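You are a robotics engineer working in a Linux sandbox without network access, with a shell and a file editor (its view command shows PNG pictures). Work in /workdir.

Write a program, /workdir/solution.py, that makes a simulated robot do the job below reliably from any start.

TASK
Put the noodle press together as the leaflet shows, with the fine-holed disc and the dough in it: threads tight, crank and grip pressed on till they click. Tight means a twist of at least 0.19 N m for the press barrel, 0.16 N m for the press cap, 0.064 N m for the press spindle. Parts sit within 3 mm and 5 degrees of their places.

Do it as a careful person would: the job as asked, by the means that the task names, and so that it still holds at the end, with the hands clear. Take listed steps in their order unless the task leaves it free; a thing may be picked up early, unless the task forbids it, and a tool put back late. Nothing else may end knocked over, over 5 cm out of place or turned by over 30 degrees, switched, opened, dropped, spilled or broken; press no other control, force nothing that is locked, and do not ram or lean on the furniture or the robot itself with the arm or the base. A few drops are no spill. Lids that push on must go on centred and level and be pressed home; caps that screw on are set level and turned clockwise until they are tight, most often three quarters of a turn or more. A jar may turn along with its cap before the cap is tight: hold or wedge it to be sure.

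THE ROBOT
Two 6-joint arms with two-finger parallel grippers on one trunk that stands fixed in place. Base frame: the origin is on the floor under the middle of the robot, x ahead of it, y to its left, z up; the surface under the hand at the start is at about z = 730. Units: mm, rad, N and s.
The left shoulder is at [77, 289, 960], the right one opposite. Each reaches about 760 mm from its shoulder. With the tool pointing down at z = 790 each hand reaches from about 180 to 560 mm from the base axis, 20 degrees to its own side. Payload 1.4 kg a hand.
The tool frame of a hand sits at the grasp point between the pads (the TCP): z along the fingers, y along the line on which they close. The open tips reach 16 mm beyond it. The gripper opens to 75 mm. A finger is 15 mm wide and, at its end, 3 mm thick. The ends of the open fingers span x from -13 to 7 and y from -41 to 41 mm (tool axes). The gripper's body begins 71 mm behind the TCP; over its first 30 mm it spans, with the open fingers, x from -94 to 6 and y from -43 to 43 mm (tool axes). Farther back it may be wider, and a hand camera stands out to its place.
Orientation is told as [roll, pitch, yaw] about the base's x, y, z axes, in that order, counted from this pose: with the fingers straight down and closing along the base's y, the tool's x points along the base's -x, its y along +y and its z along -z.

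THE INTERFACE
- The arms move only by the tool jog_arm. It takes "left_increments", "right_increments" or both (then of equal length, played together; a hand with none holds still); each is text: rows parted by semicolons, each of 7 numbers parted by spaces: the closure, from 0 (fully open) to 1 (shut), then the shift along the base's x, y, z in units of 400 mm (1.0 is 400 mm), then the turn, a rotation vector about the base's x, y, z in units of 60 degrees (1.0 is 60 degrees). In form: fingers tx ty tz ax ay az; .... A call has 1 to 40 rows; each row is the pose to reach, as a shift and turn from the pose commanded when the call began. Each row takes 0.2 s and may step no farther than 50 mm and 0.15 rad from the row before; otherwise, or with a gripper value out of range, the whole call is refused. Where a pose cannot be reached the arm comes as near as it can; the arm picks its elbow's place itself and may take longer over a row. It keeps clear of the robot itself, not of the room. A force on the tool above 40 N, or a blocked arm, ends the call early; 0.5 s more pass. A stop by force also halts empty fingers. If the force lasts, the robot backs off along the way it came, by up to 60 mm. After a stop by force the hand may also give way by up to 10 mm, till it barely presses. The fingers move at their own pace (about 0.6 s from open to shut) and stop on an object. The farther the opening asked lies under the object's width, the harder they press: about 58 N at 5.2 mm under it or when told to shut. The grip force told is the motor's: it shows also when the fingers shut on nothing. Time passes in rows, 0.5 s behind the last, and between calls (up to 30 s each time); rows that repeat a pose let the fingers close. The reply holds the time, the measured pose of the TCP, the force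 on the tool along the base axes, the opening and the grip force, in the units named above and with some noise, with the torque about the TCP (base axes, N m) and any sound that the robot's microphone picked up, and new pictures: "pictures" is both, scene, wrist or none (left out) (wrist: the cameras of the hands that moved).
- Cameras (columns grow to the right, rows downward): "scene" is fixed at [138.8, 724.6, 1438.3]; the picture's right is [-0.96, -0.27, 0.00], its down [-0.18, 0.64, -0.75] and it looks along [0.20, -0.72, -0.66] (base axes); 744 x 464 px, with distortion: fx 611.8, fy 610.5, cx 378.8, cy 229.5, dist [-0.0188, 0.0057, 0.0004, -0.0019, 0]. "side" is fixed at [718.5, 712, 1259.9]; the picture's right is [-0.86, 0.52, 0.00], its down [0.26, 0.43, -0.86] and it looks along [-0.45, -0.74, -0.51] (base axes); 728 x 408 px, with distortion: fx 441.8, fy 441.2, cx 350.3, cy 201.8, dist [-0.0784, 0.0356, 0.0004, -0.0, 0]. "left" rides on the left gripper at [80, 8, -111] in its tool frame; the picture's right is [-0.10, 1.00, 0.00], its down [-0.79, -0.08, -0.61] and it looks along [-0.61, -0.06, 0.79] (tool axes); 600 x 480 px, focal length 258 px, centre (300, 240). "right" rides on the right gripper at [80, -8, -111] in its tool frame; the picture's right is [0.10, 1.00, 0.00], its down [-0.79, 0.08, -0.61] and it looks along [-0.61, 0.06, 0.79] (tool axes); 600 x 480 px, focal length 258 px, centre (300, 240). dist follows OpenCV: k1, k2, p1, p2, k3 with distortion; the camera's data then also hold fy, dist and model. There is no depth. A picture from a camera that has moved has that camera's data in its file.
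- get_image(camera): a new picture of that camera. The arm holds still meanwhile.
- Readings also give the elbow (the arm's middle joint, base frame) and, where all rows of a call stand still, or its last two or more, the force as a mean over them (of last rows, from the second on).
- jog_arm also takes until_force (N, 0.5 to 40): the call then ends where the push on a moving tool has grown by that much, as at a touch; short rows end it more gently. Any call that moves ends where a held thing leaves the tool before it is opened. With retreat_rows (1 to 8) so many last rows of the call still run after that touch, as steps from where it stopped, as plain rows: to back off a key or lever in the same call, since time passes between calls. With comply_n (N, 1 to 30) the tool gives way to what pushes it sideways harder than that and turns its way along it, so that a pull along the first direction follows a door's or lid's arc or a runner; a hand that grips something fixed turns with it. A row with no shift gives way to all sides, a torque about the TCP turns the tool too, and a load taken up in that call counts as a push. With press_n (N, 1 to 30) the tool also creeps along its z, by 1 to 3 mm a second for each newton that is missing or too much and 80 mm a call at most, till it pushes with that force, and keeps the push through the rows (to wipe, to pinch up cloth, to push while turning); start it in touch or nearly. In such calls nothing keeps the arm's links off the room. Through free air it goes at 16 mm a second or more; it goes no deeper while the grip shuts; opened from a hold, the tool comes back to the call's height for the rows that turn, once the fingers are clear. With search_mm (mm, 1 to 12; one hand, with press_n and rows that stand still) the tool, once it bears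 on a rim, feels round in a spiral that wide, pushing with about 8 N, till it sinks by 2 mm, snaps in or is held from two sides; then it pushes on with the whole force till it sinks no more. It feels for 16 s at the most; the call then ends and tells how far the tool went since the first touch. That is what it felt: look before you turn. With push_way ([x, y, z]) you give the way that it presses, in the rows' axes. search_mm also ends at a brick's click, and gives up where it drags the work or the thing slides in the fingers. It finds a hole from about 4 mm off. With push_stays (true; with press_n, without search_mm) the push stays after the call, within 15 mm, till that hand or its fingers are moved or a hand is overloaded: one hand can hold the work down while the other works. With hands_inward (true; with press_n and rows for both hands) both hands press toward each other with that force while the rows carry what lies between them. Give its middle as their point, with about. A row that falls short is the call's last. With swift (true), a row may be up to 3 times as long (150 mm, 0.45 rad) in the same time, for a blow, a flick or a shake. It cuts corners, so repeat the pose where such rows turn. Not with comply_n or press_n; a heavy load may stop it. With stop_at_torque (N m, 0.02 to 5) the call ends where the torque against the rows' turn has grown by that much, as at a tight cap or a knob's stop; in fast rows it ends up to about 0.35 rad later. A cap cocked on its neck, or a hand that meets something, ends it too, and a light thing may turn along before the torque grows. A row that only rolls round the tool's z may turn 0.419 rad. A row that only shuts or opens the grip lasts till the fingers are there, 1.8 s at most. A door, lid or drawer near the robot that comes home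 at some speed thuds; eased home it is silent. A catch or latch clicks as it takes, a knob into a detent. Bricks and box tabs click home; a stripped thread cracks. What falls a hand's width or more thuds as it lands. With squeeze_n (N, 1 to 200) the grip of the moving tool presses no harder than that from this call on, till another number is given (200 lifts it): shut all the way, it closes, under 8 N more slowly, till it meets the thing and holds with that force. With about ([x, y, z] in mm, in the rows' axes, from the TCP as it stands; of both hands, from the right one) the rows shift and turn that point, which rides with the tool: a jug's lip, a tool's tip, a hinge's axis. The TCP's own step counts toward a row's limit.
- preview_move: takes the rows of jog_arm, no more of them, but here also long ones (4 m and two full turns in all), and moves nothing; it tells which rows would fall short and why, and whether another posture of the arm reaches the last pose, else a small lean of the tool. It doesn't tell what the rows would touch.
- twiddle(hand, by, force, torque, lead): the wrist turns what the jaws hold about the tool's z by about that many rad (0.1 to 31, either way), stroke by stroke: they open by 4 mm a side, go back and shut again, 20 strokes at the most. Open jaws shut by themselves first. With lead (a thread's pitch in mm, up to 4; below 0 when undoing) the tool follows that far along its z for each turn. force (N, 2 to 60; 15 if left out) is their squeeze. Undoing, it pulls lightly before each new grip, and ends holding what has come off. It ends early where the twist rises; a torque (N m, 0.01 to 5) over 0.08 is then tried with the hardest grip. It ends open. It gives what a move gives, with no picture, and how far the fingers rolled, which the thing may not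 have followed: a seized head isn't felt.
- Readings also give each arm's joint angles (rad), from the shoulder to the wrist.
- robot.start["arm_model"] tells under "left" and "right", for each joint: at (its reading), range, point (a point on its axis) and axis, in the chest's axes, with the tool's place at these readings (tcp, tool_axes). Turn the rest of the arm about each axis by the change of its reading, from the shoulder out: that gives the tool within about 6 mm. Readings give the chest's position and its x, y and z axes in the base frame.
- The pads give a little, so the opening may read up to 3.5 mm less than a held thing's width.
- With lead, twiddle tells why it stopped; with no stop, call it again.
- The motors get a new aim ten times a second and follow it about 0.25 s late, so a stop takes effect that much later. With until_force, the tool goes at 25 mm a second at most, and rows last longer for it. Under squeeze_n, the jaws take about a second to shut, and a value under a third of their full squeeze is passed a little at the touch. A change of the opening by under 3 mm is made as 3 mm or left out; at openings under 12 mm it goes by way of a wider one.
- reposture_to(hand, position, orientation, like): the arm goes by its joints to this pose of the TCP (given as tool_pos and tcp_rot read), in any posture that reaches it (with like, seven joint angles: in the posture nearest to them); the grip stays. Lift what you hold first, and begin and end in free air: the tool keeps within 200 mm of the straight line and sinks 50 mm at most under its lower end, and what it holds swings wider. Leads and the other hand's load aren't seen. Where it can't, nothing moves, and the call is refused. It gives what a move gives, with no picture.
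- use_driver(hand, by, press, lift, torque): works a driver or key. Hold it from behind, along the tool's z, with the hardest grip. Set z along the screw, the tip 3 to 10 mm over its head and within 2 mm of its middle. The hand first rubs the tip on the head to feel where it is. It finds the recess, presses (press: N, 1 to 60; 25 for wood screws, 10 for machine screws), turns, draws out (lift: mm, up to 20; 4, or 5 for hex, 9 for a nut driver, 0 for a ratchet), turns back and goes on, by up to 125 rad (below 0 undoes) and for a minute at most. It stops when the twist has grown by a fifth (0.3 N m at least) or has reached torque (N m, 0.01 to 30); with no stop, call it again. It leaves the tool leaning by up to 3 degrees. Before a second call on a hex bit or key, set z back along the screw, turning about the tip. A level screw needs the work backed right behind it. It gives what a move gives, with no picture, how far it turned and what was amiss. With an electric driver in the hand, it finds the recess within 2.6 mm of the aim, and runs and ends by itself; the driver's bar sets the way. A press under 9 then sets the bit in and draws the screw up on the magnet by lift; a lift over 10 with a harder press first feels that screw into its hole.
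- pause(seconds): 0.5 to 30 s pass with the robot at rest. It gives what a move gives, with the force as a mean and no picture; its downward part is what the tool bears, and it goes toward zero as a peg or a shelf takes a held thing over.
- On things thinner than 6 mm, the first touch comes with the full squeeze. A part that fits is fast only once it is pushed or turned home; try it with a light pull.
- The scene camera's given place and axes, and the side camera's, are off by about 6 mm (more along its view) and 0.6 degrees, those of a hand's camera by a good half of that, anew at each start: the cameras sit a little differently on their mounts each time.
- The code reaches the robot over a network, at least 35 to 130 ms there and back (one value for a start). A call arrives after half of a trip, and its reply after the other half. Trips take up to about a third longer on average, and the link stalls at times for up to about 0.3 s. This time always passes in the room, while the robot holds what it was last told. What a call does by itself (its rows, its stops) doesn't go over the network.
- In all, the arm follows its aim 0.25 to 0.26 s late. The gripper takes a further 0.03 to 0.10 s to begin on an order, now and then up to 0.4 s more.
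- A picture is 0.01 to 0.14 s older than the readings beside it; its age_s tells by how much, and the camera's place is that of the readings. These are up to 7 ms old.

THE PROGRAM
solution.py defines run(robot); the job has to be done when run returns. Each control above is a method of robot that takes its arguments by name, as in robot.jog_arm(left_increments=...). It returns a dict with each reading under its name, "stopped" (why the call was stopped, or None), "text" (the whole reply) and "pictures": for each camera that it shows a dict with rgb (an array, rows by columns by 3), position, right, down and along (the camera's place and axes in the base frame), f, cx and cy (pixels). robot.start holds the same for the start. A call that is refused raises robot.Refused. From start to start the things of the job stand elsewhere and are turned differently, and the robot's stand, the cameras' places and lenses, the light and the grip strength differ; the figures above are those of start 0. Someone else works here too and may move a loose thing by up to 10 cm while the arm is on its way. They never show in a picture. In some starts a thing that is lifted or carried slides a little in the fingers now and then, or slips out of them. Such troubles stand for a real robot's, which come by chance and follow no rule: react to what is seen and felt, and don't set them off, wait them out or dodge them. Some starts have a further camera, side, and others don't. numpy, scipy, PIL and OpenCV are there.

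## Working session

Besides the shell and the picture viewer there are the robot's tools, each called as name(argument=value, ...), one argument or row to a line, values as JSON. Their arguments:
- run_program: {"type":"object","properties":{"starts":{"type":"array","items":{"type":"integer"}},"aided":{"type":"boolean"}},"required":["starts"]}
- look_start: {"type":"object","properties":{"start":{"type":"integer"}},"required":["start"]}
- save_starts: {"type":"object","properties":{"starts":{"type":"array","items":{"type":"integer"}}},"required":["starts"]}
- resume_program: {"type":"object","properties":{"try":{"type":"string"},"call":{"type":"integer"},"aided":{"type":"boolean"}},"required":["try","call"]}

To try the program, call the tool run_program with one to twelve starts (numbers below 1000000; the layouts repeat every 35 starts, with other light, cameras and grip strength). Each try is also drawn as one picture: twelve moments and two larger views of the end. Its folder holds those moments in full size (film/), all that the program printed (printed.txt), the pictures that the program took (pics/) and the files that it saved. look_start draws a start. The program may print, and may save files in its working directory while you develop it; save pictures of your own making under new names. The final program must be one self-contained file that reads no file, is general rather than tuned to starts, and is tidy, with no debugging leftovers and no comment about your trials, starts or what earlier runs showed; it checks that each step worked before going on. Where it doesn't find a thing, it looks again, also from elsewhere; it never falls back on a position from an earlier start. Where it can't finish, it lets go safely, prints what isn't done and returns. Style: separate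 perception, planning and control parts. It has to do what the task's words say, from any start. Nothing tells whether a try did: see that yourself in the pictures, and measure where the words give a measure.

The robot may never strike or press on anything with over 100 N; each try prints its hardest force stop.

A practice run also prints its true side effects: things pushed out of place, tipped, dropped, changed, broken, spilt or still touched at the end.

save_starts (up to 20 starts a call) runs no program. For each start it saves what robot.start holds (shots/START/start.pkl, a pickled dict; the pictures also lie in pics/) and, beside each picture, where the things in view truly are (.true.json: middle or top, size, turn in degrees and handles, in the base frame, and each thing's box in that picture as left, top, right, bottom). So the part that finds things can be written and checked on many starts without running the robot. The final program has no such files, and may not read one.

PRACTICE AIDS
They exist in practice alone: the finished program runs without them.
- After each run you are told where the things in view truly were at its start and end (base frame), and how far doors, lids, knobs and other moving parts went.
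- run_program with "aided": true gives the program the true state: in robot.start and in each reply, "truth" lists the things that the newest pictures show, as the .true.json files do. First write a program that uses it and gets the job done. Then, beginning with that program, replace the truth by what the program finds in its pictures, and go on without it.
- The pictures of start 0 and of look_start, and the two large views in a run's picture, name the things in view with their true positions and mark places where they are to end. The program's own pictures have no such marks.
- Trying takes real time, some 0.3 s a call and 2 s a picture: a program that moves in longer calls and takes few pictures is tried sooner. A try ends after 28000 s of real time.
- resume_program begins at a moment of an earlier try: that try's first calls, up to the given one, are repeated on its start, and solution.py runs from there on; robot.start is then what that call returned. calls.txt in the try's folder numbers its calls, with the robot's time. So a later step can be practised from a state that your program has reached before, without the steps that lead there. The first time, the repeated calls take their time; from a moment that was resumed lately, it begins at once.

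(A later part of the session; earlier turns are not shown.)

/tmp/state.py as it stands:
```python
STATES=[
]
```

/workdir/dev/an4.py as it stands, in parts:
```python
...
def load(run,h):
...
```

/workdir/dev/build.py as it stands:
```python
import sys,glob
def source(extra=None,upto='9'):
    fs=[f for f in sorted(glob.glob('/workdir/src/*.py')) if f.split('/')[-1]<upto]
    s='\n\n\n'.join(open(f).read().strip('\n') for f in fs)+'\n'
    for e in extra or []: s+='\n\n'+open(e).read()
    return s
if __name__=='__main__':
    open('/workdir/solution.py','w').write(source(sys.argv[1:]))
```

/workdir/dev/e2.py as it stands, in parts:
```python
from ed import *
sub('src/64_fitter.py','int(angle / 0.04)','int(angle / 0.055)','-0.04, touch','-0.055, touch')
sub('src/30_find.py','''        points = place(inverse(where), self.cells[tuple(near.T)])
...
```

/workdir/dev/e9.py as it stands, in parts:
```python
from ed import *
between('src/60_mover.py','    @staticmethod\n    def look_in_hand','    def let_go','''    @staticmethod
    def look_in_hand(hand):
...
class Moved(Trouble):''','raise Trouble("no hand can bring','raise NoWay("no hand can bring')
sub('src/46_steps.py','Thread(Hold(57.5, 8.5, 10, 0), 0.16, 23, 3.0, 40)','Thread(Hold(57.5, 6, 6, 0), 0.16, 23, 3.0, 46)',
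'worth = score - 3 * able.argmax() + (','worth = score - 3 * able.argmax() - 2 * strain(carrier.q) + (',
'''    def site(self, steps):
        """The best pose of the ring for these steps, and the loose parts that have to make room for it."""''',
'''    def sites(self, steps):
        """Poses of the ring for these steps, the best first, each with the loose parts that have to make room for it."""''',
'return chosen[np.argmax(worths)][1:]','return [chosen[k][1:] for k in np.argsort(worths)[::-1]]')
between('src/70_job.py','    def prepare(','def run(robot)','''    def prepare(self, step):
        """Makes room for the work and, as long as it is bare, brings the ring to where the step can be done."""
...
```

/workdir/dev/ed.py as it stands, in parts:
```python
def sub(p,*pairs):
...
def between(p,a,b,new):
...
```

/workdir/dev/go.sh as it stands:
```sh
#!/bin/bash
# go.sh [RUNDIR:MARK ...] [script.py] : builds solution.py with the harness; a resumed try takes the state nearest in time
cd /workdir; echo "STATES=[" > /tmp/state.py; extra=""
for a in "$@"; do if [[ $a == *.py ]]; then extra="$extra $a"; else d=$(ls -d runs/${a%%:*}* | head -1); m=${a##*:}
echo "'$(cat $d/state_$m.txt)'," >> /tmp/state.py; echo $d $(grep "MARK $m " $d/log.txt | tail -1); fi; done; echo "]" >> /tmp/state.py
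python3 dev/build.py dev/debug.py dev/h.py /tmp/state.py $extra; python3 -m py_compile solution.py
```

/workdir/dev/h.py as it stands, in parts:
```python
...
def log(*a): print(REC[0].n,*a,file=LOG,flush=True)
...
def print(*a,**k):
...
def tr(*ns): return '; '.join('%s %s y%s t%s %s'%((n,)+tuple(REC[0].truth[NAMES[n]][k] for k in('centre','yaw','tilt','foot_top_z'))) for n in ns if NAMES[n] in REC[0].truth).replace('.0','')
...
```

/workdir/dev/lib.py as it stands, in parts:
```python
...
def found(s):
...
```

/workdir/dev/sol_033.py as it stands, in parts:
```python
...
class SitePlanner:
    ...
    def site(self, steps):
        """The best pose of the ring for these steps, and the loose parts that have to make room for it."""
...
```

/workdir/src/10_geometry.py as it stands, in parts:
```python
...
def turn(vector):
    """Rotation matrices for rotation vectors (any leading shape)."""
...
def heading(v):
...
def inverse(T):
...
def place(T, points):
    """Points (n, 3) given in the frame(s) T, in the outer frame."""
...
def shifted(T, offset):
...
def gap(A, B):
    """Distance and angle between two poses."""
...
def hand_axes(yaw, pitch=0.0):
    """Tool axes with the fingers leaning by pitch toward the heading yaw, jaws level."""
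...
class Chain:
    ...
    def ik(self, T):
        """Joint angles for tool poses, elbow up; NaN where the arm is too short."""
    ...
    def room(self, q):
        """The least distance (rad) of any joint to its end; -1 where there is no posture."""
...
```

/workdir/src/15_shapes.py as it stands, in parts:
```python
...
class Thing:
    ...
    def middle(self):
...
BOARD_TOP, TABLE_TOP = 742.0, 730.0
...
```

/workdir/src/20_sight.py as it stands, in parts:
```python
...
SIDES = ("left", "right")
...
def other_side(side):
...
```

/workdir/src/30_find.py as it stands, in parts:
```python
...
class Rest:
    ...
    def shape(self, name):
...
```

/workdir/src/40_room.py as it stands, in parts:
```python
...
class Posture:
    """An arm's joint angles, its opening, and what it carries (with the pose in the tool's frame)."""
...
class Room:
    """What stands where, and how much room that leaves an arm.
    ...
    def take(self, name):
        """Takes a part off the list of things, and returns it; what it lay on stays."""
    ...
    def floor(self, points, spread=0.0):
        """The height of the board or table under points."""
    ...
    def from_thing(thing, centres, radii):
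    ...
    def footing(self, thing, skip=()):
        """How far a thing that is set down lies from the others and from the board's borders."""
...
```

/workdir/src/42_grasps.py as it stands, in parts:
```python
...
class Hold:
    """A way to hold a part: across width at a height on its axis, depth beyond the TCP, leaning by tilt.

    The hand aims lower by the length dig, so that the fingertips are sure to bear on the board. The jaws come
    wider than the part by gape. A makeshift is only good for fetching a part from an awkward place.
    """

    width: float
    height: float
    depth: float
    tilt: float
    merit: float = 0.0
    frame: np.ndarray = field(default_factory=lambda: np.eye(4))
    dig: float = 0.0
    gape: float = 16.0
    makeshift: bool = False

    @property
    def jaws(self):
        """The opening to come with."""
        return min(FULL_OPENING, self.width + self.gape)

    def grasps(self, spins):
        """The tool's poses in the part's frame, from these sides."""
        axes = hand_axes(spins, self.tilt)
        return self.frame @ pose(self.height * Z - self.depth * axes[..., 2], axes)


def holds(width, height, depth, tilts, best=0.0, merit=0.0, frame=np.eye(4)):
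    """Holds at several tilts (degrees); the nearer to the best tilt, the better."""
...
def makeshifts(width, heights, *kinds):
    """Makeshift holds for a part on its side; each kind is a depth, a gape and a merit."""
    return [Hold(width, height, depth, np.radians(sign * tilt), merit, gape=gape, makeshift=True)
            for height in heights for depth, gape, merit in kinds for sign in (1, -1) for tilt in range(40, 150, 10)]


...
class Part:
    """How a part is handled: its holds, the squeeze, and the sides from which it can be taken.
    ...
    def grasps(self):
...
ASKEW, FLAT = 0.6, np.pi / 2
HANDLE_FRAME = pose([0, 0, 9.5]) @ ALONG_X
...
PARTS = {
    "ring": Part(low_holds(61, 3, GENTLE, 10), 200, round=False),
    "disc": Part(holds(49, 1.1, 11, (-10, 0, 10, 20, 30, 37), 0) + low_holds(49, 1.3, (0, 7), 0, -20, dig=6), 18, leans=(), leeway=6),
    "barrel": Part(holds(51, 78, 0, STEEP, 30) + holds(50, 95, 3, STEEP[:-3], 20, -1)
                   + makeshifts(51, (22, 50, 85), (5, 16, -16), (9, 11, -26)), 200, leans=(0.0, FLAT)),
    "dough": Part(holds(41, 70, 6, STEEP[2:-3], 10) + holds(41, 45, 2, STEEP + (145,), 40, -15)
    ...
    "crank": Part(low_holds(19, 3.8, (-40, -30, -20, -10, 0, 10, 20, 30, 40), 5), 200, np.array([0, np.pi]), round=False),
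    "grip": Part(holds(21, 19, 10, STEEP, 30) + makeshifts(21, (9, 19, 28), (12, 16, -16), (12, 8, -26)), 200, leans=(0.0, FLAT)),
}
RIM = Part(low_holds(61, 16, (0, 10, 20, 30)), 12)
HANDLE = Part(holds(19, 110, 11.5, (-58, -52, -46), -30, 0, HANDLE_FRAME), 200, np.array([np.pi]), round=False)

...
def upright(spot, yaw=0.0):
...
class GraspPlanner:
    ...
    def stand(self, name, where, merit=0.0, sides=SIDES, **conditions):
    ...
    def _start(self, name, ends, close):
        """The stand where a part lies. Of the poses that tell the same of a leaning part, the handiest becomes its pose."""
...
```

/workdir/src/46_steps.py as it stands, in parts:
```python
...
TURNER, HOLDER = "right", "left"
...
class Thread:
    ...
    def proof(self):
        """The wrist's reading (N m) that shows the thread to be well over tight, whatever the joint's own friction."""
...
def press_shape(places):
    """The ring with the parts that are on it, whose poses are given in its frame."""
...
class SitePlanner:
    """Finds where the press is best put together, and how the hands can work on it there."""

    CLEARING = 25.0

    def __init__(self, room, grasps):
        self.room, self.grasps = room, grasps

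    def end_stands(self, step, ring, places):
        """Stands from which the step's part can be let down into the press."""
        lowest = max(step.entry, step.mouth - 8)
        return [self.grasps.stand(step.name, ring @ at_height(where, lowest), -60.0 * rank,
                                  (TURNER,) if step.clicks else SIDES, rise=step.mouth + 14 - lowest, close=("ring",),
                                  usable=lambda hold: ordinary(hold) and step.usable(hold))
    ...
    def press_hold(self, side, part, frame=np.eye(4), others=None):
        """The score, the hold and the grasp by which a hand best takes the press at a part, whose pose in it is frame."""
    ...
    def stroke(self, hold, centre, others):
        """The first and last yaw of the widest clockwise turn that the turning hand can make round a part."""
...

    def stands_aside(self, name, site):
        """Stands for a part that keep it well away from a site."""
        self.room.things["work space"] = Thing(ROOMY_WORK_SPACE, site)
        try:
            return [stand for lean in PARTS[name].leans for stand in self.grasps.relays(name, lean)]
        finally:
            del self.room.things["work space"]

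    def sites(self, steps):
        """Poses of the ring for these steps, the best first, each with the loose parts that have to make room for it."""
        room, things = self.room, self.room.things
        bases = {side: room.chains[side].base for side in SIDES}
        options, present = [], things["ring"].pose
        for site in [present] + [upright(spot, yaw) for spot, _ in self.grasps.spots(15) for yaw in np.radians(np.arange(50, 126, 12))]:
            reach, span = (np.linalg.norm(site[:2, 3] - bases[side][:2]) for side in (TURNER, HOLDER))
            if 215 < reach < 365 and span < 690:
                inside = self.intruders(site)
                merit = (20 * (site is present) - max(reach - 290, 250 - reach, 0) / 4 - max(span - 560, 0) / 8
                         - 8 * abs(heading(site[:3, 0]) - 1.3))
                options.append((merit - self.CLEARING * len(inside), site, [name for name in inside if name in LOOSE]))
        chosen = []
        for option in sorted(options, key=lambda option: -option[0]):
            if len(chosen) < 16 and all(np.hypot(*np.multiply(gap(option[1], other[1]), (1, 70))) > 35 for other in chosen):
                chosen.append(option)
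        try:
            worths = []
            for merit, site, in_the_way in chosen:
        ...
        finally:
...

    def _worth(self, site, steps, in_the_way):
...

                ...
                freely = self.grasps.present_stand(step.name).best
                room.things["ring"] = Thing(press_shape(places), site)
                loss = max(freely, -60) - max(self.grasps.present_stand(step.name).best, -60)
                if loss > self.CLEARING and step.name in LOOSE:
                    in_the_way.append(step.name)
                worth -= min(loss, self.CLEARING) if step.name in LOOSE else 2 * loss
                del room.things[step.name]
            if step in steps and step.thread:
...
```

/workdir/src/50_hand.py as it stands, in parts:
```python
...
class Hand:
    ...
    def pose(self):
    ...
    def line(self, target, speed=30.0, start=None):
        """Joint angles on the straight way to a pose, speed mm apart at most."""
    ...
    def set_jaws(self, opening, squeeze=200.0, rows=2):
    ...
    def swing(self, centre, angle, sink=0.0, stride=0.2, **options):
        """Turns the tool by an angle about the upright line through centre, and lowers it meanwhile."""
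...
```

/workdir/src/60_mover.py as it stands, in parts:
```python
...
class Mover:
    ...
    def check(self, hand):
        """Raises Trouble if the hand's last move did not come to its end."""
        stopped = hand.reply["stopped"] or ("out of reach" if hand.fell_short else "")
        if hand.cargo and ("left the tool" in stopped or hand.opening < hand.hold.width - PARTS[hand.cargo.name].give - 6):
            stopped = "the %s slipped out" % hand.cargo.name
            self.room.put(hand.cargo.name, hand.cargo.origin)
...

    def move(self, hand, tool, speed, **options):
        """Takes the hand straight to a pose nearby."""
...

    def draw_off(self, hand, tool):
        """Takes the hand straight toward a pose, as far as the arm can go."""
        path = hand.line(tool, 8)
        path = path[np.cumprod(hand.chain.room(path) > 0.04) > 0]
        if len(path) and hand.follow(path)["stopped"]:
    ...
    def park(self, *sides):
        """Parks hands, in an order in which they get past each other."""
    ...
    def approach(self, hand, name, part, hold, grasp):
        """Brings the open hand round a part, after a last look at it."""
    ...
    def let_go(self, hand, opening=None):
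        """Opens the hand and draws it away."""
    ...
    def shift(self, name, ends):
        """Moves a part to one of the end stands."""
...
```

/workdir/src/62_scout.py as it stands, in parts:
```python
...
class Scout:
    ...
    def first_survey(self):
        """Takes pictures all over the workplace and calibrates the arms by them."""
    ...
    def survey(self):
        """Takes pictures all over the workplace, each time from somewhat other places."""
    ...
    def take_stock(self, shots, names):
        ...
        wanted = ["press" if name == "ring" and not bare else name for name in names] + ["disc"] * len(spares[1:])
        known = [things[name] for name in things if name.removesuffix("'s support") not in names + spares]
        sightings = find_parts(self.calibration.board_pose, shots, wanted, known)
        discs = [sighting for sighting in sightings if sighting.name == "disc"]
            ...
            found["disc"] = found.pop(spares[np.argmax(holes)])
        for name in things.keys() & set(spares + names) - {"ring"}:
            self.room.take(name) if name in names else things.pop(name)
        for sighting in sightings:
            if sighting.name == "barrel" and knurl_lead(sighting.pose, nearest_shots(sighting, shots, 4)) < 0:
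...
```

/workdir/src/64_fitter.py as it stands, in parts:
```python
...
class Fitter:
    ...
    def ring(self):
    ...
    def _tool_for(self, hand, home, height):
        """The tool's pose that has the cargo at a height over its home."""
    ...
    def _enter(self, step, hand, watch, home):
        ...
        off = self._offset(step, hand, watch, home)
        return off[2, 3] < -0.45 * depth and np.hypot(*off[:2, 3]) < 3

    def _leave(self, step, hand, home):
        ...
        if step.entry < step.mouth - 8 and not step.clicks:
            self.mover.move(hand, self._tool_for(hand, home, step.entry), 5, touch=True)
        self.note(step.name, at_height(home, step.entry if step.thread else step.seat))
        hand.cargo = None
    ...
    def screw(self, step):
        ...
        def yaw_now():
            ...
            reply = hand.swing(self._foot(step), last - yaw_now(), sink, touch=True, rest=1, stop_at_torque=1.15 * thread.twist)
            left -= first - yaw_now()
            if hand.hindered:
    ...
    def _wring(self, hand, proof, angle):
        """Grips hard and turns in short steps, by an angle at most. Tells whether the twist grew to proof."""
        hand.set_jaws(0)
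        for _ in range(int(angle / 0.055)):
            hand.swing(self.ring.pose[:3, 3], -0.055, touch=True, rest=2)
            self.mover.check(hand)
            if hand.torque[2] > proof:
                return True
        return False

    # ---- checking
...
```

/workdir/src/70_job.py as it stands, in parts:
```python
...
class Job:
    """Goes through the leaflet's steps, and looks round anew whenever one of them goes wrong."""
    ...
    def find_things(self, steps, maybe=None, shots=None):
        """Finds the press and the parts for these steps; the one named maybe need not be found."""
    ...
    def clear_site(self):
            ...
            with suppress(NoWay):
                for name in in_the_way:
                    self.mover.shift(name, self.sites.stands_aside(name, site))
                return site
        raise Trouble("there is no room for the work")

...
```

```bash
cd /workdir/dev && cat ed.py && python3 - <<'E'
from ed import *
sub('src/64_fitter.py',
'''        """Grips hard and turns in short steps, by an angle at most. Tells whether the twist grew to proof."""
        hand.set_jaws(0)
        for _ in range(int(angle / 0.055)):
            hand.swing(self.ring.pose[:3, 3], -0.055, touch=True, rest=2)
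            self.mover.check(hand)
            if hand.torque[2] > proof:
                return True
        return False
''','''        """Grips hard and turns in short steps, the more firmly the less it yields, by an angle at most.

        Tells whether the twist grew to proof.
        """
        hand.set_jaws(0)
        ahead = 0.055
        while angle > 0 and ahead < 0.2:
            before = hand.pose
            hand.swing(self.ring.pose[:3, 3], -ahead, touch=True, rest=2)
            self.mover.check(hand)
            if hand.torque[2] > proof:
                return True
            gained = gap(before, hand.pose)[1]
            angle, ahead = angle - gained, ahead + 0.015 * (gained < 0.025)
        return False
''',
'left -= first - yaw_now()','left -= max(first - yaw_now(), 0.7)',
'''        return off[2, 3] < -0.45 * depth and np.hypot(*off[:2, 3]) < 3
''','''        return off[2, 3] < -0.45 * depth and np.hypot(*off[:2, 3]) < max(3, -0.7 * off[2, 3])
''',
'''            self.mover.move(hand, self._tool_for(hand, home, step.entry), 5, touch=True)
''','''            self.mover.draw_off(hand, self._tool_for(hand, home, step.entry), 5)
''')
sub('src/60_mover.py',
'''    def draw_off(self, hand, tool):
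        """Takes the hand straight toward a pose, as far as the arm can go."""
        path = hand.line(tool, 8)
''','''    def draw_off(self, hand, tool, speed=8):
        """Takes the hand straight toward a pose, as far as the arm can go."""
        path = hand.line(tool, speed)
''',
'''        if hand.cargo and ("left the tool" in stopped or hand.opening < hand.hold.width - PARTS[hand.cargo.name].give - 6):
''','''        if hand.cargo and ("left the tool" in stopped or hand.pinch < 0.9 or hand.opening < hand.hold.width - PARTS[hand.cargo.name].give - 6):
''')
sub('src/42_grasps.py',
'''    The hand aims lower by the length dig, so that the fingertips are sure to bear on the board. The jaws come
    wider than the part by gape. A makeshift is only good for fetching a part from an awkward place.
''','''    The hand aims lower by the length dig, so that the fingertips are sure to bear on the board. The jaws come
    wider than the part by gape, and close across its axis unless the hand is turned by roll. A makeshift is only
    good for fetching a part from an awkward place.
''',
'''    gape: float = 16.0
''','''    gape: float = 16.0
    roll: float = 0.0
''',
'''        axes = hand_axes(spins, self.tilt)
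''','''        axes = hand_axes(spins, self.tilt) @ turn(self.roll * Z)
''',
'''    """Makeshift holds for a part on its side; each kind is a depth, a gape and a merit."""
    return [Hold(width, height, depth, np.radians(sign * tilt), merit, gape=gape, makeshift=True)
            for height in heights for depth, gape, merit in kinds for sign in (1, -1) for tilt in range(40, 150, 10)]
''','''    """Makeshift holds for a part on its side, the first height being the best; each kind is a depth, a gape and a merit."""
    return [Hold(width, height, depth, np.radians(sign * tilt), merit - abs(height - heights[0]) / 5, gape=gape, makeshift=True)
            for height in heights for depth, gape, merit in kinds for sign in (1, -1) for tilt in range(40, 150, 10)]


def end_holds(length, depth, merit):
    """Makeshift holds for a short part on its side, with a finger at each of its ends."""
    return [Hold(length, length / 2, depth, FLAT, merit, roll=sign * FLAT, makeshift=True) for sign in (1, -1)]
''',
'makeshifts(51, (22, 50, 85)','makeshifts(51, (50, 22, 85)',
'''makeshifts(21, (9, 19, 28), (12, 16, -16), (12, 8, -26)), 200, leans=(0.0, FLAT)),''',
'''makeshifts(21, (19, 9, 28), (12, 16, -16), (12, 8, -26)) + end_holds(35, 9, -24),
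                 200, leans=(0.0, FLAT)),''',
'''HANDLE = Part(holds(19, 110, 11.5, (-58, -52, -46), -30, 0, HANDLE_FRAME), 200, np.array([np.pi]), round=False)''',
'''HANDLE = Part(holds(19, 110, 11.5, (-58, -52, -46), -30, 0, HANDLE_FRAME) + holds(19, 110, 11.5, (-40,), -40, -8, HANDLE_FRAME),
              200, np.array([np.pi]), round=False)''')
sub('src/46_steps.py',
'''                room.things["ring"] = Thing(press_shape(places), site)
                score, hold, grasp = self.press_hold(HOLDER, HANDLE)
                others = Posture(room.chains[HOLDER].ik(site @ grasp), hold.jaws)
                first, last = self.stroke(step.thread.hold, site[:3, 3] + step.mouth * Z, others)
                worth += max(score, -100) / 2 + 4 * (first - last) - 60 * (first - last < 1.0)
''','''                for creep in (self.CREEP, 0.0):
                    room.things["ring"] = Thing(press_shape(places), site @ upright(np.zeros(3), creep))
                    score, hold, grasp = self.press_hold(HOLDER, HANDLE)
                    worth += max(score, -100) / 3
                others = Posture(room.chains[HOLDER].ik(site @ grasp), hold.jaws)
                first, last = self.stroke(step.thread.hold, site[:3, 3] + step.mouth * Z, others)
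                worth += 4 * (first - last) - 60 * (first - last < 1.0)
''',
'''    CLEARING = 25.0
''','''    CLEARING = 25.0
    CREEP = -0.2  # How far the press may turn along as its threads are tightened.
''','- 8 * abs(heading(site[:3, 0]) - 1.3))','- 8 * abs(heading(site[:3, 0]) - 1.4))')
sub('src/62_scout.py',
'''        known = [things[name] for name in things if name.removesuffix("'s support") not in names + spares]
''','''        for name in things.keys() & set(names) - {"ring", "disc"}:
            self.room.take(name)
        for name in things.keys() & set(spares + ["disc", "disc's support"] * bool(spares)):
            del things[name]
        known = [things[name] for name in things if name not in names]
''','''        for name in things.keys() & set(spares + names) - {"ring"}:
            self.room.take(name) if name in names else things.pop(name)
''','')
E
sed -n '/def take_stock/,/def look_at/p' ../src/62_scout.py
```

```text
def sub(p,*pairs):
    p='/workdir/'+p; s=open(p).read()
    for a,b in zip(pairs[::2],pairs[1::2]):
        assert s.count(a)>=1,(p,a); s=s.replace(a,b)
    open(p,'w').write(s)
def between(p,a,b,new):
    p='/workdir/'+p; s=open(p).read(); i=s.index(a); j=s.index(b,i) if b else len(s)
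    open(p,'w').write(s[:i]+new+s[j:])
    def take_stock(self, shots, names):
        """Finds the named parts in shots and enters them in the room. Returns the names not found."""
        things = self.room.things
        bare = "barrel" in names
        names = [name for name in names if name not in things or not still_there(things[name], shots)]
        if not names:
            return []
        spares = ["spare disc %d" % k for k in range(3) if "disc" in names]
        wanted = ["press" if name == "ring" and not bare else name for name in names] + ["disc"] * len(spares[1:])
        for name in things.keys() & set(names) - {"ring", "disc"}:
            self.room.take(name)
        for name in things.keys() & set(spares + ["disc", "disc's support"] * bool(spares)):
            del things[name]
        known = [things[name] for name in things if name not in names]
        sightings = find_parts(self.calibration.board_pose, shots, wanted, known)
        discs = [sighting for sighting in sightings if sighting.name == "disc"]
        holes = [max(hole_count(disc.pose, shot) for shot in nearest_shots(disc, shots, 2)) for disc in discs]
        found = dict(zip(spares, discs))
        if max(holes, default=0) >= 18:
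            found["disc"] = found.pop(spares[np.argmax(holes)])
        for sighting in sightings:
            if sighting.name == "barrel" and knurl_lead(sighting.pose, nearest_shots(sighting, shots, 4)) < 0:
                sighting.pose = end_for_end(sighting)
            if sighting.name == "dough" and sighting.pose[2, 2] < 0:
                sighting.pose = end_for_end(sighting)
            if sighting.name in ("ring", "press"):
                found["ring"] = Thing(things.get("ring", sighting).shape, sighting.pose)
            elif sighting.name != "disc":
                found[sighting.name] = sighting
        for name, thing in found.items():
            self.room.put(name, thing)
        return [name for name in names if name not in found]

    def look_at(self, point, size, sides, dip, across=None):
```

```bash
cd /workdir/dev && python3 - <<'E'
from ed import *
sub('src/62_scout.py','''        for name in things.keys() & set(names) - {"ring", "disc"}:
            self.room.take(name)
        for name in things.keys() & set(spares + ["disc", "disc's support"] * bool(spares)):
            del things[name]
''','''        for name in things.keys() & set(spares + names) - {"ring"}:
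            self.room.take(name) if name in names else things.pop(name)
''')
sub('src/70_job.py','''                for name in in_the_way:
                    self.mover.shift(name, self.sites.stands_aside(name, site))
                return site
''','''                for name in self.sites.clearing_order(in_the_way):
                    self.mover.shift(name, self.sites.stands_aside(name, site))
                return site
''')
sub('src/46_steps.py','''    def stands_aside(self, name, site):''','''    def clearing_order(self, names):
        """The parts to move out of the way, in their order. A barrel that could roll off the board or into a hand comes first."""
        things, others = self.room.things, [name for name in names if name != "barrel"]
        barrel = things["barrel"]
        apart = [name for name in things if name not in others + ["ring", "disc"]]
        may_roll = abs(barrel.pose[2, 2]) < 0.5 and self.room.footing(barrel, apart) < 40
        return ["barrel"] * (may_roll or "barrel" in names) + others

    def stands_aside(self, name, site):''')
E
cat dry.py; cat > t11.py <<'E'
from lib import *
for s in range(35):
    cal,D=survey(s); room=Room(cal); F=found(s)
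    for k,t in enumerate(F): room.things[t.name if t.name!='disc' else 'd%d'%k]=t
    b=room.things['barrel']; loc=place(inverse(cal.board_pose),b.middle[None])[0]
    print(s,'lying' if abs(b.pose[2,2])<.5 else 'up',loc.round(),'edge %.0f'%(room.footing(b,list(room.things))),'ring %.0f'%room.footing(b,[n for n in room.things if n!='ring']),'all %.0f'%room.footing(b,['barrel']), 'axis',b.pose[:2,2].round(1))
E
OMP_NUM_THREADS=1 python3 t11.py
```

```text
# dry run of all planning on surveyed layouts: dry.py seed layouts...
from lib import *
def setup(s,seed):
    cal,D=survey(s); cal.shift_ranges(); F=found(s); rng=np.random.default_rng(seed*100+s)
    discs=[f for f in F if f.name=='disc']; fine=min(discs,key=lambda f:np.linalg.norm(f.middle-D['C']['fine-holed disc']))
    things={}
    for k,f in enumerate(F):
        if f.name=='barrel' and knurl_lead(f.pose,nearest_shots(f,cal.shots,4))<0: f.pose=end_for_end(f)
        if f.name=='dough' and f.pose[2,2]<-0.1: f.pose=end_for_end(f)
        things[f.name if f.name!='disc' or f is fine else 'spare disc %d'%k]=f
    cal.shots=[]
    if seed:
        B=cal.board_pose; cal.board=cal.board+rng.normal(0,[8,10,0.02])*(1 if seed<10 else 2); M=cal.board_pose@inverse(B)
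        for t in things.values(): t.pose=M@t.pose
    job=Job.__new__(Job); job.room=room=Room(cal); job.grasps=GraspPlanner(room); room.postures=dict(job.grasps.parked); room.things=things
    job.sites=SitePlanner(room,job.grasps); job.steps,job.site=list(STEPS),None
    return job,rng
class DryMover(Mover):
    def __init__(s,job,rng): s.room,s.planner,s.rng,s.log=job.room,job.grasps,rng,[]; s.hands={k:None for k in SIDES}
    def park(s,*a): pass
    def pick(s,name,t):
        class H: pass
        h=H(); h.side=t.side; h.opening=t.hold.width
        h.cargo=Cargo(SHAPES[name],inverse(t.grasp),name,t.grasp,s.room.take(name))
        s.log.append('%s:%s%d/%d/%d'%(name[:3],t.side[0],round(np.degrees(t.hold.tilt)),t.hold.height,t.hold.depth) if name in LOOSE else name[:3]+t.side[0]); return h
    def set_down(s,h,thing,release):
        thing.pose=shifted(thing.pose,s.rng.normal(0,[3,3,0])); s.room.put(h.cargo.name,thing)
class DryFitter(Fitter):
    def set_on(s,step):
        ends=s.sites.end_stands(step,s.ring.pose,s.places)
        hand,t=s.mover.fetch(step.name,ends)
        plan=s.sites.hovering(step,t,ends,hand.opening,hand.cargo)
        if plan is None: raise Trouble('no hovering '+step.name)
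        s.note(step.name,at_height(inverse(s.ring.pose)@plan[0],step.seat))
        if step.name=='spindle': s.note('spindle',upright(step.seat*Z,s.mover.rng.uniform(0,1.57)))
    def secure(s,step):
        if step.thread or step.name=='grip':
            score,hold,grasp=s.sites.press_hold(HOLDER,HANDLE)
            if not np.isfinite(score): raise Trouble('no handle hold '+step.name)
            others=Posture(s.room.chains[HOLDER].ik(s.ring.pose@grasp),hold.jaws)
            if step.thread:
                a,b=s.sites.stroke(step.thread.hold,s._foot(step),others)
                if a-b<1.2: s.mover.log.append('STROKE %.1f'%(a-b))
            elif not np.isfinite(s.sites.press_hold(TURNER,PARTS['crank'],s.places['crank'],others)[0]): raise Trouble('no hub hold')
def dry(s,seed):
    job,rng=setup(s,seed); job.mover=DryMover(job,rng); job.fitter=DryFitter(job.mover,None,job.sites); t0=time.time(); res='ok'
    try:
        for step in STEPS: job.do(step)
    except Trouble as e: res='FAIL %s: %s'%(step.name,e)
    except Exception as e: res='CRASH %s: %r'%(step.name,e)
    print(seed,s,'%.0fs'%(time.time()-t0),res,'|',' '.join(job.mover.log),flush=True); return job
if __name__=='__main__':
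    for s in map(int,sys.argv[2:]): dry(s,int(sys.argv[1]))
0 lying [-79.  71.  25.] edge 72 ring 64 all 21 axis [-0.5 -0.9]
1 lying [147.  -3.  23.] edge 14 ring 14 all 14 axis [ 0.3 -1. ]
2 lying [ -20. -211.   23.] edge 121 ring 80 all 10 axis [-0.8  0.6]
3 lying [178.  45.  23.] edge -34 ring -34 all -34 axis [-0.7 -0.7]
4 lying [-156. -106.   24.] edge 6 ring 6 all 6 axis [0.3 1. ]
5 lying [-180. -233.   22.] edge -13 ring -13 all -13 axis [ 0.1 -1. ]
6 lying [ -82. -358.   23.] edge 32 ring 32 all 7 axis [-0.6 -0.8]
7 lying [ 140. -110.   25.] edge 0 ring 0 all 0 axis [-0.9 -0.4]
8 lying [  82. -156.   22.] edge 66 ring 66 all 60 axis [-0.6  0.8]
9 lying [ 175. -101.   24.] edge -26 ring -26 all -26 axis [-0.6  0.8]
10 lying [-171.  -65.   24.] edge -28 ring -28 all -28 axis [-1.   0.1]
11 lying [-110.   47.   25.] edge 30 ring 30 all 30 axis [-0.9  0.5]
12 lying [ 146. -199.   26.] edge -4 ring -4 all -4 axis [ 0.8 -0.6]
13 lying [   7. -381.   23.] edge 27 ring 27 all 16 axis [ 0.9 -0.4]
14 lying [188.  96.  22.] edge -47 ring -47 all -47 axis [1.  0.2]
15 lying [ -45. -381.   23.] edge 25 ring 25 all 15 axis [0.9 0.4]
16 lying [  46. -380.   22.] edge 11 ring 11 all 11 axis [-0.6  0.8]
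17 lying [-58.  42.  24.] edge 82 ring 31 all 31 axis [-0.8  0.5]
18 lying [-160. -134.   23.] edge -16 ring -16 all -16 axis [0.7 0.7]
19 lying [  78. -199.   23.] edge 66 ring 66 all 28 axis [0.7 0.7]
20 lying [-51.  84.  22.] edge 123 ring 52 all 11 axis [0. 1.]
21 lying [-155.   67.   25.] edge 4 ring 4 all 4 axis [-0.3 -1. ]
22 lying [129. 108.  24.] edge 23 ring 23 all 17 axis [ 0.5 -0.9]
23 lying [-178. -128.   24.] edge -5 ring -5 all -5 axis [ 0. -1.]
24 lying [-173.  -26.   23.] edge -32 ring -32 all -32 axis [1.  0.2]
25 lying [166. -89.  25.] edge -22 ring -22 all -22 axis [0.7 0.7]
26 lying [  47. -151.   23.] edge 93 ring 80 all 40 axis [ 0.9 -0.5]
27 lying [156. -85.  24.] edge -11 ring -11 all -11 axis [0.6 0.8]
28 lying [-85. -71.  23.] edge 56 ring 47 all 13 axis [-0.8 -0.5]
29 lying [-39.  15.  24.] edge 101 ring 12 all 12 axis [0.9 0.4]
30 lying [120. -39.  23.] edge 42 ring 28 all 25 axis [-0.3 -1. ]
31 lying [ 174. -298.   24.] edge -9 ring -9 all -9 axis [0.2 1. ]
32 lying [-166.   -3.   25.] edge 6 ring 6 all 6 axis [ 0.1 -1. ]
33 lying [ 129. -196.   25.] edge 17 ring 17 all 17 axis [0.6 0.8]
34 lying [139. -67.  23.] edge 21 ring 21 all 7 axis [ 0.3 -1. ]
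```

```bash
cd /workdir/dev && python3 - <<'E'
from ed import *
between('src/46_steps.py','    def clearing_order','    def stands_aside','''    def clearing_order(self, names):
        """The parts to move out of the way, in their order; first a barrel that could roll off the board or against a hand."""
        room, others = self.room, [name for name in names if name != "barrel"]
        barrel = room.things["barrel"]
        rolled = shifted(barrel.pose, np.outer([-30, 30], np.cross(barrel.pose[:3, 2], Z)))
        may_fall = (room.floor(place(rolled, barrel.shape.middle[None])) < BOARD_TOP).any()
        may_meet = any(room.from_thing(room.things[name], place(rolled, barrel.shape.corners), 0.0).min() < 15 for name in others + ["disc"])
        return ["barrel"] * (may_fall or may_meet or "barrel" in names) + others

''')
E
cat > /workdir/dev/xd.py <<'E'
# dough closing experiments
def _dough_test(self):
    self.find_things(self.steps, shots=self.scout.first_survey())
    M=self.mover; G=self.grasps; part=PARTS['dough']
    st_=G._start('dough',[G.stand('dough',upright([400,100,742]))],())
    side=max(SIDES,key=lambda s:st_.scores[s].max()); k,j=np.unravel_index(st_.scores[side].argmax(),st_.scores[side].shape)
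    h=M.hands[side]; hold=part.holds[k]; log('hold',side,np.degrees(hold.tilt),hold.height,hold.depth)
    M.park(other_side(side)); M.approach(h,'dough',part,hold,part.grasps[k,j])
    def rd(): return '%.1f:%.1f%s'%(h.opening,h.pinch,'!' if h.reply['stopped'] else '')
    def seq(name,targets,sq=200,rows=2):
        out=[]
        for t in targets: h.set_jaws(t,sq,rows); out.append(rd())
        log(name,out,tr('dough')); h.set_jaws(57)
    for _ in range(4): seq('staged',(43,39,35.5))
    for _ in range(4): seq('two',(40,34.5))
    for _ in range(4): seq('sq4',(0,0),4,6)
    for _ in range(4): seq('sq3',(0,0),3,6)
    for _ in range(4): seq('pre+sq4.5',(41,33.5,33.5),4.5,4)
    for _ in range(3): seq('staged',(43,39,35.5))
    for _ in range(3): seq('staged',(43,39.5,36.5,33.4))
    for _ in range(2): seq('staged',(43,39,35.5))
    M.let_go(h)
Job.run=_dough_test
E
cd /workdir && dev/go.sh dev/xd.py
```

```text
(no output)
```

run_program(
  starts=[0,11,2],
  aided=true,
)

```text
start 0: the program ran to its end; ended at 221 s after 152 calls; force stops 0; side effects: pr dough broken; picture: runs/037_start0/film.png
truly, at the start (base frame, mm): fine-holed disc middle [279.0, 185.0, 753.0], turned -90.0 degrees; dough roll middle [495.0, 226.0, 783.0], turned -161.0 degrees; press piston middle [384.0, 268.0, 754.0], turned 86.0 degrees; press barrel middle [290.0, 0.0, 767.0], turned 54.0 degrees; press cap middle [209.0, -92.0, 757.0], turned 25.0 degrees; press spindle middle [459.0, -360.0, 801.0], turned -90.0 degrees; press crank middle [349.0, -365.0, 764.0], turned -90.0 degrees; wooden crank grip middle [472.0, -31.0, 753.0], turned 129.0 degrees; star disc middle [279.0, 100.0, 753.0], turned -90.0 degrees; blue parts board middle [369.0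, -70.0, 753.0], turned -90.0 degrees; press ring middle [409.0, -40.0, 751.0], turned -90.0 degrees; ribbon disc middle [279.0, 270.0, 753.0], turned -90.0 degrees; noodle press leaflet middle [701.0, 155.0, 863.0], turned -88.0 degrees
truly, at the end (base frame, mm): fine-holed disc middle [279.0, 185.0, 753.0], turned -90.0 degrees; dough roll middle [496.0, 226.0, 783.0], turned -159.0 degrees; press piston middle [384.0, 268.0, 754.0], turned 86.0 degrees; press barrel middle [311.0, -11.0, 767.0], turned -29.0 degrees; press cap middle [209.0, -92.0, 757.0], turned 25.0 degrees; press spindle middle [459.0, -360.0, 801.0], turned -90.0 degrees; press crank middle [349.0, -365.0, 764.0], turned -90.0 degrees; wooden crank grip middle [472.0, -31.0, 753.0], turned 129.0 degrees; ribbon disc middle [279.0, 270.0, 753.0], turned -90.0 degrees; noodle press leaflet middle [701.0, 155.0, 863.0], turned -88.0 degrees; star disc middle [279.0, 100.0, 753.0], turned -90.0 degrees; press ring middle [409.0, -40.0, 751.0], turned -90.0 degrees; blue parts board middle [369.0, -70.0, 753.0], turned -90.0 degrees

start 11: the program ran to its end; ended at 220 s after 152 calls; force stops 0; side effects: none; picture: runs/037_start11/film.png
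truly, at the start (base frame, mm): fine-holed disc middle [329.0, 235.0, 753.0], turned -90.0 degrees; dough roll middle [640.0, 63.0, 770.0], turned 113.0 degrees; press piston middle [569.0, 290.0, 754.0], turned -8.0 degrees; press barrel middle [310.0, 27.0, 767.0], turned 100.0 degrees; press cap middle [273.0, -290.0, 757.0], turned -137.0 degrees; press spindle middle [509.0, -310.0, 801.0], turned -90.0 degrees; press crank middle [399.0, -315.0, 764.0], turned -90.0 degrees; wooden crank grip middle [515.0, 33.0, 753.0], turned -98.0 degrees; star disc middle [329.0, 150.0, 753.0], turned -90.0 degrees; ribbon disc middle [329.0, 320.0, 753.0], turned -90.0 degrees; press ring middle [459.0, 10.0, 751.0], turned -90.0 degrees; blue parts board middle [419.0, -20.0, 753.0], turned -90.0 degrees
truly, at the end (base frame, mm): fine-holed disc middle [329.0, 235.0, 753.0], turned -90.0 degrees; dough roll middle [640.0, 66.0, 769.0], turned 113.0 degrees; press piston middle [569.0, 290.0, 754.0], turned -8.0 degrees; press barrel middle [310.0, 27.0, 767.0], turned 100.0 degrees; press cap middle [273.0, -290.0, 757.0], turned -137.0 degrees; press spindle middle [509.0, -310.0, 801.0], turned -90.0 degrees; press crank middle [399.0, -315.0, 764.0], turned -90.0 degrees; wooden crank grip middle [515.0, 33.0, 753.0], turned -98.0 degrees; press ring middle [459.0, 10.0, 751.0], turned -90.0 degrees; blue parts board middle [419.0, -20.0, 753.0], turned -90.0 degrees; noodle press leaflet middle [759.0, 211.0, 863.0], turned -92.0 degrees; star disc middle [329.0, 150.0, 753.0], turned -90.0 degrees; ribbon disc middle [329.0, 320.0, 753.0], turned -90.0 degrees; green grating drum middle [579.0, 116.0, 429.0], turned 92.0 degrees

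start 2: the program ran to its end; ended at 224 s after 152 calls; force stops 0; side effects: pr dough broken; picture: runs/037_start2/film.png
truly, at the start (base frame, mm): fine-holed disc middle [379.0, 135.0, 753.0], turned -90.0 degrees; dough roll middle [682.0, 134.0, 766.0], turned -21.0 degrees; press piston middle [608.0, -34.0, 754.0], turned 61.0 degrees; press barrel middle [449.0, -332.0, 767.0], turned 73.0 degrees; press cap middle [337.0, -105.0, 757.0], turned -108.0 degrees; press spindle middle [559.0, -410.0, 801.0], turned -90.0 degrees; press crank middle [449.0, -415.0, 764.0], turned -90.0 degrees; wooden crank grip middle [464.0, -502.0, 753.0], turned -178.0 degrees; blue parts board middle [469.0, -120.0, 753.0], turned -90.0 degrees; ribbon disc middle [379.0, 220.0, 753.0], turned -90.0 degrees; press ring middle [509.0, -90.0, 751.0], turned -90.0 degrees; star disc middle [379.0, 50.0, 753.0], turned -90.0 degrees
truly, at the end (base frame, mm): fine-holed disc middle [379.0, 135.0, 753.0], turned -90.0 degrees; dough roll middle [682.0, 134.0, 766.0], turned -21.0 degrees; press piston middle [608.0, -34.0, 754.0], turned 61.0 degrees; press barrel middle [463.0, -312.0, 767.0], turned 55.0 degrees; press cap middle [337.0, -105.0, 757.0], turned -108.0 degrees; press spindle middle [559.0, -410.0, 801.0], turned -90.0 degrees; press crank middle [449.0, -415.0, 764.0], turned -90.0 degrees; wooden crank grip middle [464.0, -502.0, 753.0], turned -178.0 degrees; noodle press leaflet middle [802.0, 58.0, 863.0], turned -90.0 degrees; press ring middle [509.0, -90.0, 751.0], turned -90.0 degrees; star disc middle [379.0, 50.0, 753.0], turned -90.0 degrees; ribbon disc middle [379.0, 220.0, 753.0], turned -90.0 degrees; blue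 parts board middle [469.0, -120.0, 753.0], turned -90.0 degrees
```

```bash
cd /workdir && for s in 0 11 2; do grep -E "^[0-9]+ (hold|staged|two|sq|pre)" runs/037_start$s/log.txt | sed -E "s/dough.*//; s/'//g" | awk '{n=$2; $1="";$2=""; if(n!=p) printf "\n%s:",n; printf "%s",$0; p=n}'; echo; done
```

```text
hold:  left 20.0 70 6
staged:  [43.0:0.1, 39.2:0.1, 35.6:0.2]  [42.8:0.0, 38.8:0.0, 35.6:0.4]  [42.8:0.0, 38.8:0.0, 35.8:0.7]  [42.8:0.1, 38.8:0.1, 35.8:0.2]
two:  [39.8:0.0, 32.8:1.6]  [39.6:0.2, 32.8:1.5]  [39.8:0.0, 32.8:1.8]  [39.6:0.1, 32.8:1.2]
sq4:  [29.6:5.0, 29.6:5.6]  [29.8:4.9, 29.8:4.7]  [29.6:6.2, 29.6:4.8]  [26.6:14.1, 26.2:6.9]
sq3:  [25.2:2.7, 25.2:7.6]  [25.6:6.0, 25.6:5.9]  [23.2:13.8, 24.4:6.7]  [26.2:3.4, 26.2:3.1]
pre+sq4.5:  [42.2:0.0, 32.2:0.1, 32.2:0.1]  [41.2:0.0, 34.2:0.0, 34.2:0.0]  [41.2:0.1, 34.2:0.1, 34.2:0.1]  [39.2:0.1, 33.2:0.0, 33.2:0.2]
staged:  [43.2:0.1, 39.2:0.0, 35.2:0.0]  [43.2:0.0, 39.2:0.1, 35.2:0.1]  [43.2:0.1, 39.2:0.1, 35.2:0.1]  [43.2:0.0, 39.2:0.2, 36.2:0.0, 33.2:0.2]  [43.2:0.1, 39.2:0.1, 36.2:0.1, 33.2:0.0]  [43.2:0.0, 39.2:0.1, 36.2:0.0, 33.2:0.0]  [43.2:0.1, 39.2:0.0, 35.2:0.1]  [43.2:0.1, 39.2:0.0, 35.2:0.0]

hold:  left -100.0 71 5
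staged:  [42.8:0.0, 38.8:0.1, 36.7:7.8!]  [43.2:0.0, 39.4:0.1, 34.7:2.4!]  [42.8:0.0, 38.8:1.1, 33.3:3.7]  [42.8:0.1, 38.8:0.3, 35.7:3.1]
two:  [39.4:0.0, 34.3:3.2]  [40.1:0.1, 35.4:0.0!]  [40.5:0.0, 33.3:3.7!]  [40.5:0.0, 32.3:5.9!]
sq4:  [32.6:3.9, 32.6:4.5]  [33.0:3.9, 33.0:4.5]  [33.0:4.1, 33.0:3.7]  [32.3:4.8, 32.6:5.0]
sq3:  [32.6:4.7, 32.6:4.5]  [31.3:7.1, 31.3:7.6]  [32.6:4.6, 32.6:4.4]  [32.6:4.6, 32.6:4.9]
pre+sq4.5:  [40.8:0.1, 34.3:5.3!, 34.0:2.6]  [41.1:0.0, 33.7:3.3, 33.7:2.5]  [40.8:0.1, 33.7:3.3!, 33.7:2.8]  [40.5:0.0, 33.3:3.7!, 33.3:3.7]
staged:  [43.5:0.0, 39.4:0.0, 33.3:4.5!]  [43.2:0.1, 39.1:0.0, 35.4:1.7!]  [43.5:0.1, 39.4:0.0, 33.7:3.6!]  [42.8:0.1, 39.8:0.0, 35.0:2.2!, 33.0:3.7]  [42.8:0.0, 39.8:0.0, 35.0:1.8, 33.0:4.0!]  [42.8:0.1, 39.8:0.0, 35.0:1.8!, 32.6:3.9]  [42.8:0.0, 38.8:0.3, 36.0:11.8]  [42.8:0.0, 38.8:0.1, 34.0:2.9!]

hold:  left -70.0 48 5
staged:  [42.9:0.0, 39.4:0.0, 34.3:2.3!]  [43.3:0.0, 39.4:0.1, 35.5:1.3!]  [43.7:0.1, 39.4:0.1, 34.3:3.1!]  [43.3:0.1, 39.4:0.0, 34.3:2.2!]
two:  [40.2:0.1, 33.5:3.2!]  [39.8:0.0, 33.9:2.3!]  [39.8:0.1, 33.9:2.3!]  [40.2:0.1, 32.8:4.6!]
sq4:  [32.4:5.3, 32.4:5.1]  [32.8:4.1, 32.8:4.5]  [32.0:5.4, 32.0:5.7]  [33.1:4.1, 33.1:3.5]
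sq3:  [32.4:4.8, 32.4:4.6]  [32.8:4.3, 32.8:4.6]  [27.7:13.3, 23.4:0.1]  [26.1:3.6, 26.1:3.3]
pre+sq4.5:  [42.1:0.0, 32.0:0.1, 32.0:0.1]  [42.1:0.1, 32.0:0.0, 32.0:0.1]  [41.0:0.1, 33.9:0.2, 33.9:0.1]  [41.0:0.0, 33.9:0.1, 33.9:0.0]
staged:  [42.9:0.1, 39.0:0.0, 35.1:0.0]  [42.9:0.0, 39.0:0.0, 35.1:0.0]  [42.9:0.0, 39.0:0.0, 35.1:0.0]  [42.9:0.0, 40.2:0.0, 37.1:0.0, 33.1:0.0]  [42.9:0.0, 40.2:0.0, 37.1:0.0, 33.1:0.0]  [42.9:0.0, 40.2:0.1, 37.1:0.0, 33.1:0.0]  [42.9:0.1, 39.0:0.1, 35.1:0.1]  [42.9:0.0, 39.0:0.2, 35.1:0.1]
```

```bash
cd /workdir && python3 - <<'E'
import pickle
for s in (0,11,2):
    L=pickle.load(open('runs/037_start%d/log.pkl'%s,'rb'))
    print(s)
    for n in range(45,60):
        d=L[n]; t=[t for t in d.get('truth') or [] if 'dough' in t['name']]
        if 'left_grip_width' in d: print(n,d['t'],d['left_grip_width'],d['left_gripper_force'],d['left_ft_force'],t and (t[0]['centre'],t[0]['size'],t[0]['yaw']),[l[:80] for l in d['text'].split('\n') if 'heard' in l or 'stopped' in l])
    if s==0: print(t[0].keys())
E
```

```text
0
46 68.6 57.0 0.1 [-1.1, 1.4, 1.0] ([495.0, 226.0, 783.0], [41.0, 41.0, 82.0], -161.0) []
47 70.0 57.0 0.1 [-3.7, 1.0, 1.5] ([495.0, 226.0, 783.0], [41.0, 41.0, 82.0], -161.0) []
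48 71.2 43.0 0.1 [-2.9, -0.2, 0.0] ([495.0, 226.0, 783.0], [41.0, 41.0, 82.0], -161.0) []
49 72.1 39.2 0.1 [-1.7, 0.5, 0.5] ([495.0, 226.0, 783.0], [41.0, 41.0, 82.0], -161.0) []
50 73.8 35.6 0.2 [-1.0, 0.1, 0.8] ([495.0, 226.0, 783.0], [41.0, 41.0, 82.0], -161.0) []
51 74.9 56.8 0.2 [-0.7, 1.6, 0.6] ([495.0, 226.0, 783.0], [41.0, 41.0, 82.0], -161.0) []
52 76.1 42.8 0.0 [-0.3, -0.4, 1.6] ([495.0, 226.0, 783.0], [41.0, 41.0, 82.0], -161.0) []
53 77.1 38.8 0.0 [-1.3, -0.1, 0.2] ([495.0, 226.0, 783.0], [41.0, 41.0, 82.0], -161.0) []
54 78.0 35.6 0.4 [-0.7, -1.3, 1.3] ([495.0, 226.0, 783.0], [41.0, 41.0, 82.0], -161.0) []
55 79.2 56.8 0.1 [-0.5, 0.2, 1.6] ([495.0, 226.0, 783.0], [41.0, 41.0, 82.0], -161.0) []
56 80.3 42.8 0.0 [-0.8, 0.0, 0.0] ([495.0, 226.0, 783.0], [41.0, 41.0, 82.0], -161.0) []
57 81.3 38.8 0.0 [0.0, 0.6, 0.3] ([495.0, 226.0, 783.0], [41.0, 41.0, 82.0], -161.0) []
58 82.2 35.8 0.7 [0.1, 0.0, 1.2] ([495.0, 226.0, 783.0], [41.0, 41.0, 82.0], -161.0) []
59 83.4 56.8 0.0 [-1.5, -0.1, 0.8] ([495.0, 226.0, 783.0], [41.0, 41.0, 82.0], -161.0) []
dict_keys(['name', 'centre', 'size', 'yaw', 'tilt', 'foot_top_z'])
11
46 71.4 57.1 0.1 [-8.9, 4.1, 0.5] ([640.0, 63.0, 770.0], [41.0, 41.0, 82.0], 113.0) []
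47 72.8 57.1 0.1 [-6.5, 2.7, 1.3] ([640.0, 63.0, 770.0], [41.0, 41.0, 82.0], 113.0) []
48 74.0 42.8 0.0 [-4.2, 1.7, 0.5] ([640.0, 63.0, 770.0], [41.0, 41.0, 82.0], 113.0) []
49 75.7 38.8 0.1 [-1.0, 1.3, 0.9] ([640.0, 65.0, 770.0], [41.0, 41.0, 82.0], 112.0) []
50 76.9 36.7 7.8 [2.0, -1.4, 0.6] ([640.0, 65.0, 770.0], [41.0, 41.0, 82.0], 112.0) ['stopped in row 2 (left hand): the held thing left the tool; the commanded pose i']
51 78.1 57.5 0.0 [0.8, -0.4, -0.2] ([640.0, 65.0, 770.0], [41.0, 41.0, 82.0], 113.0) []
52 79.2 43.2 0.0 [-0.9, 0.3, -0.6] ([640.0, 65.0, 770.0], [41.0, 41.0, 82.0], 113.0) []
53 80.2 39.4 0.1 [0.7, -0.7, 0.3] ([640.0, 65.0, 770.0], [41.0, 41.0, 82.0], 113.0) []
54 81.2 34.7 2.4 [-2.2, 0.4, -0.8] ([640.0, 65.0, 770.0], [41.0, 41.0, 82.0], 113.0) ['stopped in row 2 (left hand): the held thing left the tool; the commanded pose i']
55 82.3 56.8 0.1 [0.1, 0.3, -0.1] ([640.0, 65.0, 770.0], [41.0, 41.0, 82.0], 113.0) []
56 83.5 42.8 0.0 [0.1, 0.2, -0.3] ([640.0, 65.0, 770.0], [41.0, 41.0, 82.0], 113.0) []
57 84.4 38.8 1.1 [-0.3, 0.6, -1.4] ([640.0, 65.0, 769.0], [41.0, 41.0, 82.0], 113.0) []
58 85.4 33.3 3.7 [-0.4, 0.4, 0.4] ([640.0, 65.0, 769.0], [41.0, 41.0, 82.0], 113.0) []
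59 86.5 56.8 0.0 [0.5, 0.2, 0.1] ([640.0, 65.0, 769.0], [41.0, 41.0, 82.0], 113.0) []
2
46 72.1 56.9 0.1 [-3.4, 0.3, 0.4] ([682.0, 134.0, 766.0], [41.0, 41.0, 82.0], -21.0) []
47 73.5 56.9 0.1 [-5.5, 1.0, 1.4] ([682.0, 134.0, 766.0], [41.0, 41.0, 82.0], -21.0) []
48 74.7 42.9 0.0 [-4.7, 0.3, 1.5] ([682.0, 134.0, 766.0], [41.0, 41.0, 82.0], -21.0) []
49 76.2 39.4 0.0 [-2.9, 0.8, 1.2] ([682.0, 134.0, 766.0], [41.0, 41.0, 82.0], -21.0) []
50 77.5 34.3 2.3 [0.7, -0.9, 0.2] ([682.0, 134.0, 766.0], [41.0, 41.0, 82.0], -21.0) ['stopped in row 2 (left hand): the held thing left the tool; the commanded pose i']
51 78.7 57.3 0.0 [-0.1, -0.7, 0.2] ([682.0, 134.0, 766.0], [41.0, 41.0, 82.0], -21.0) []
52 79.9 43.3 0.0 [-0.4, -0.2, -0.2] ([682.0, 134.0, 766.0], [41.0, 41.0, 82.0], -21.0) []
53 81.1 39.4 0.1 [0.1, 0.0, 0.1] ([682.0, 134.0, 766.0], [41.0, 41.0, 82.0], -21.0) []
54 82.2 35.5 1.3 [-1.0, 0.8, -0.5] ([682.0, 134.0, 766.0], [41.0, 41.0, 82.0], -21.0) ['stopped in row 2 (left hand): the held thing left the tool; the commanded pose i']
55 83.4 57.3 0.1 [0.1, 0.0, 0.2] ([682.0, 134.0, 766.0], [41.0, 41.0, 82.0], -21.0) []
56 84.6 43.7 0.1 [-0.1, 0.2, 0.1] ([682.0, 134.0, 766.0], [41.0, 41.0, 82.0], -21.0) []
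57 85.8 39.4 0.1 [0.1, -0.8, -0.5] ([682.0, 134.0, 766.0], [41.0, 41.0, 82.0], -21.0) []
58 86.7 34.3 3.1 [-0.2, -0.4, 0.4] ([682.0, 134.0, 766.0], [41.0, 41.0, 82.0], -21.0) ['stopped in row 2 (left hand): the held thing left the tool; the commanded pose i']
59 87.9 57.3 0.1 [-0.2, 0.5, -0.6] ([682.0, 134.0, 766.0], [41.0, 41.0, 82.0], -21.0) []
```

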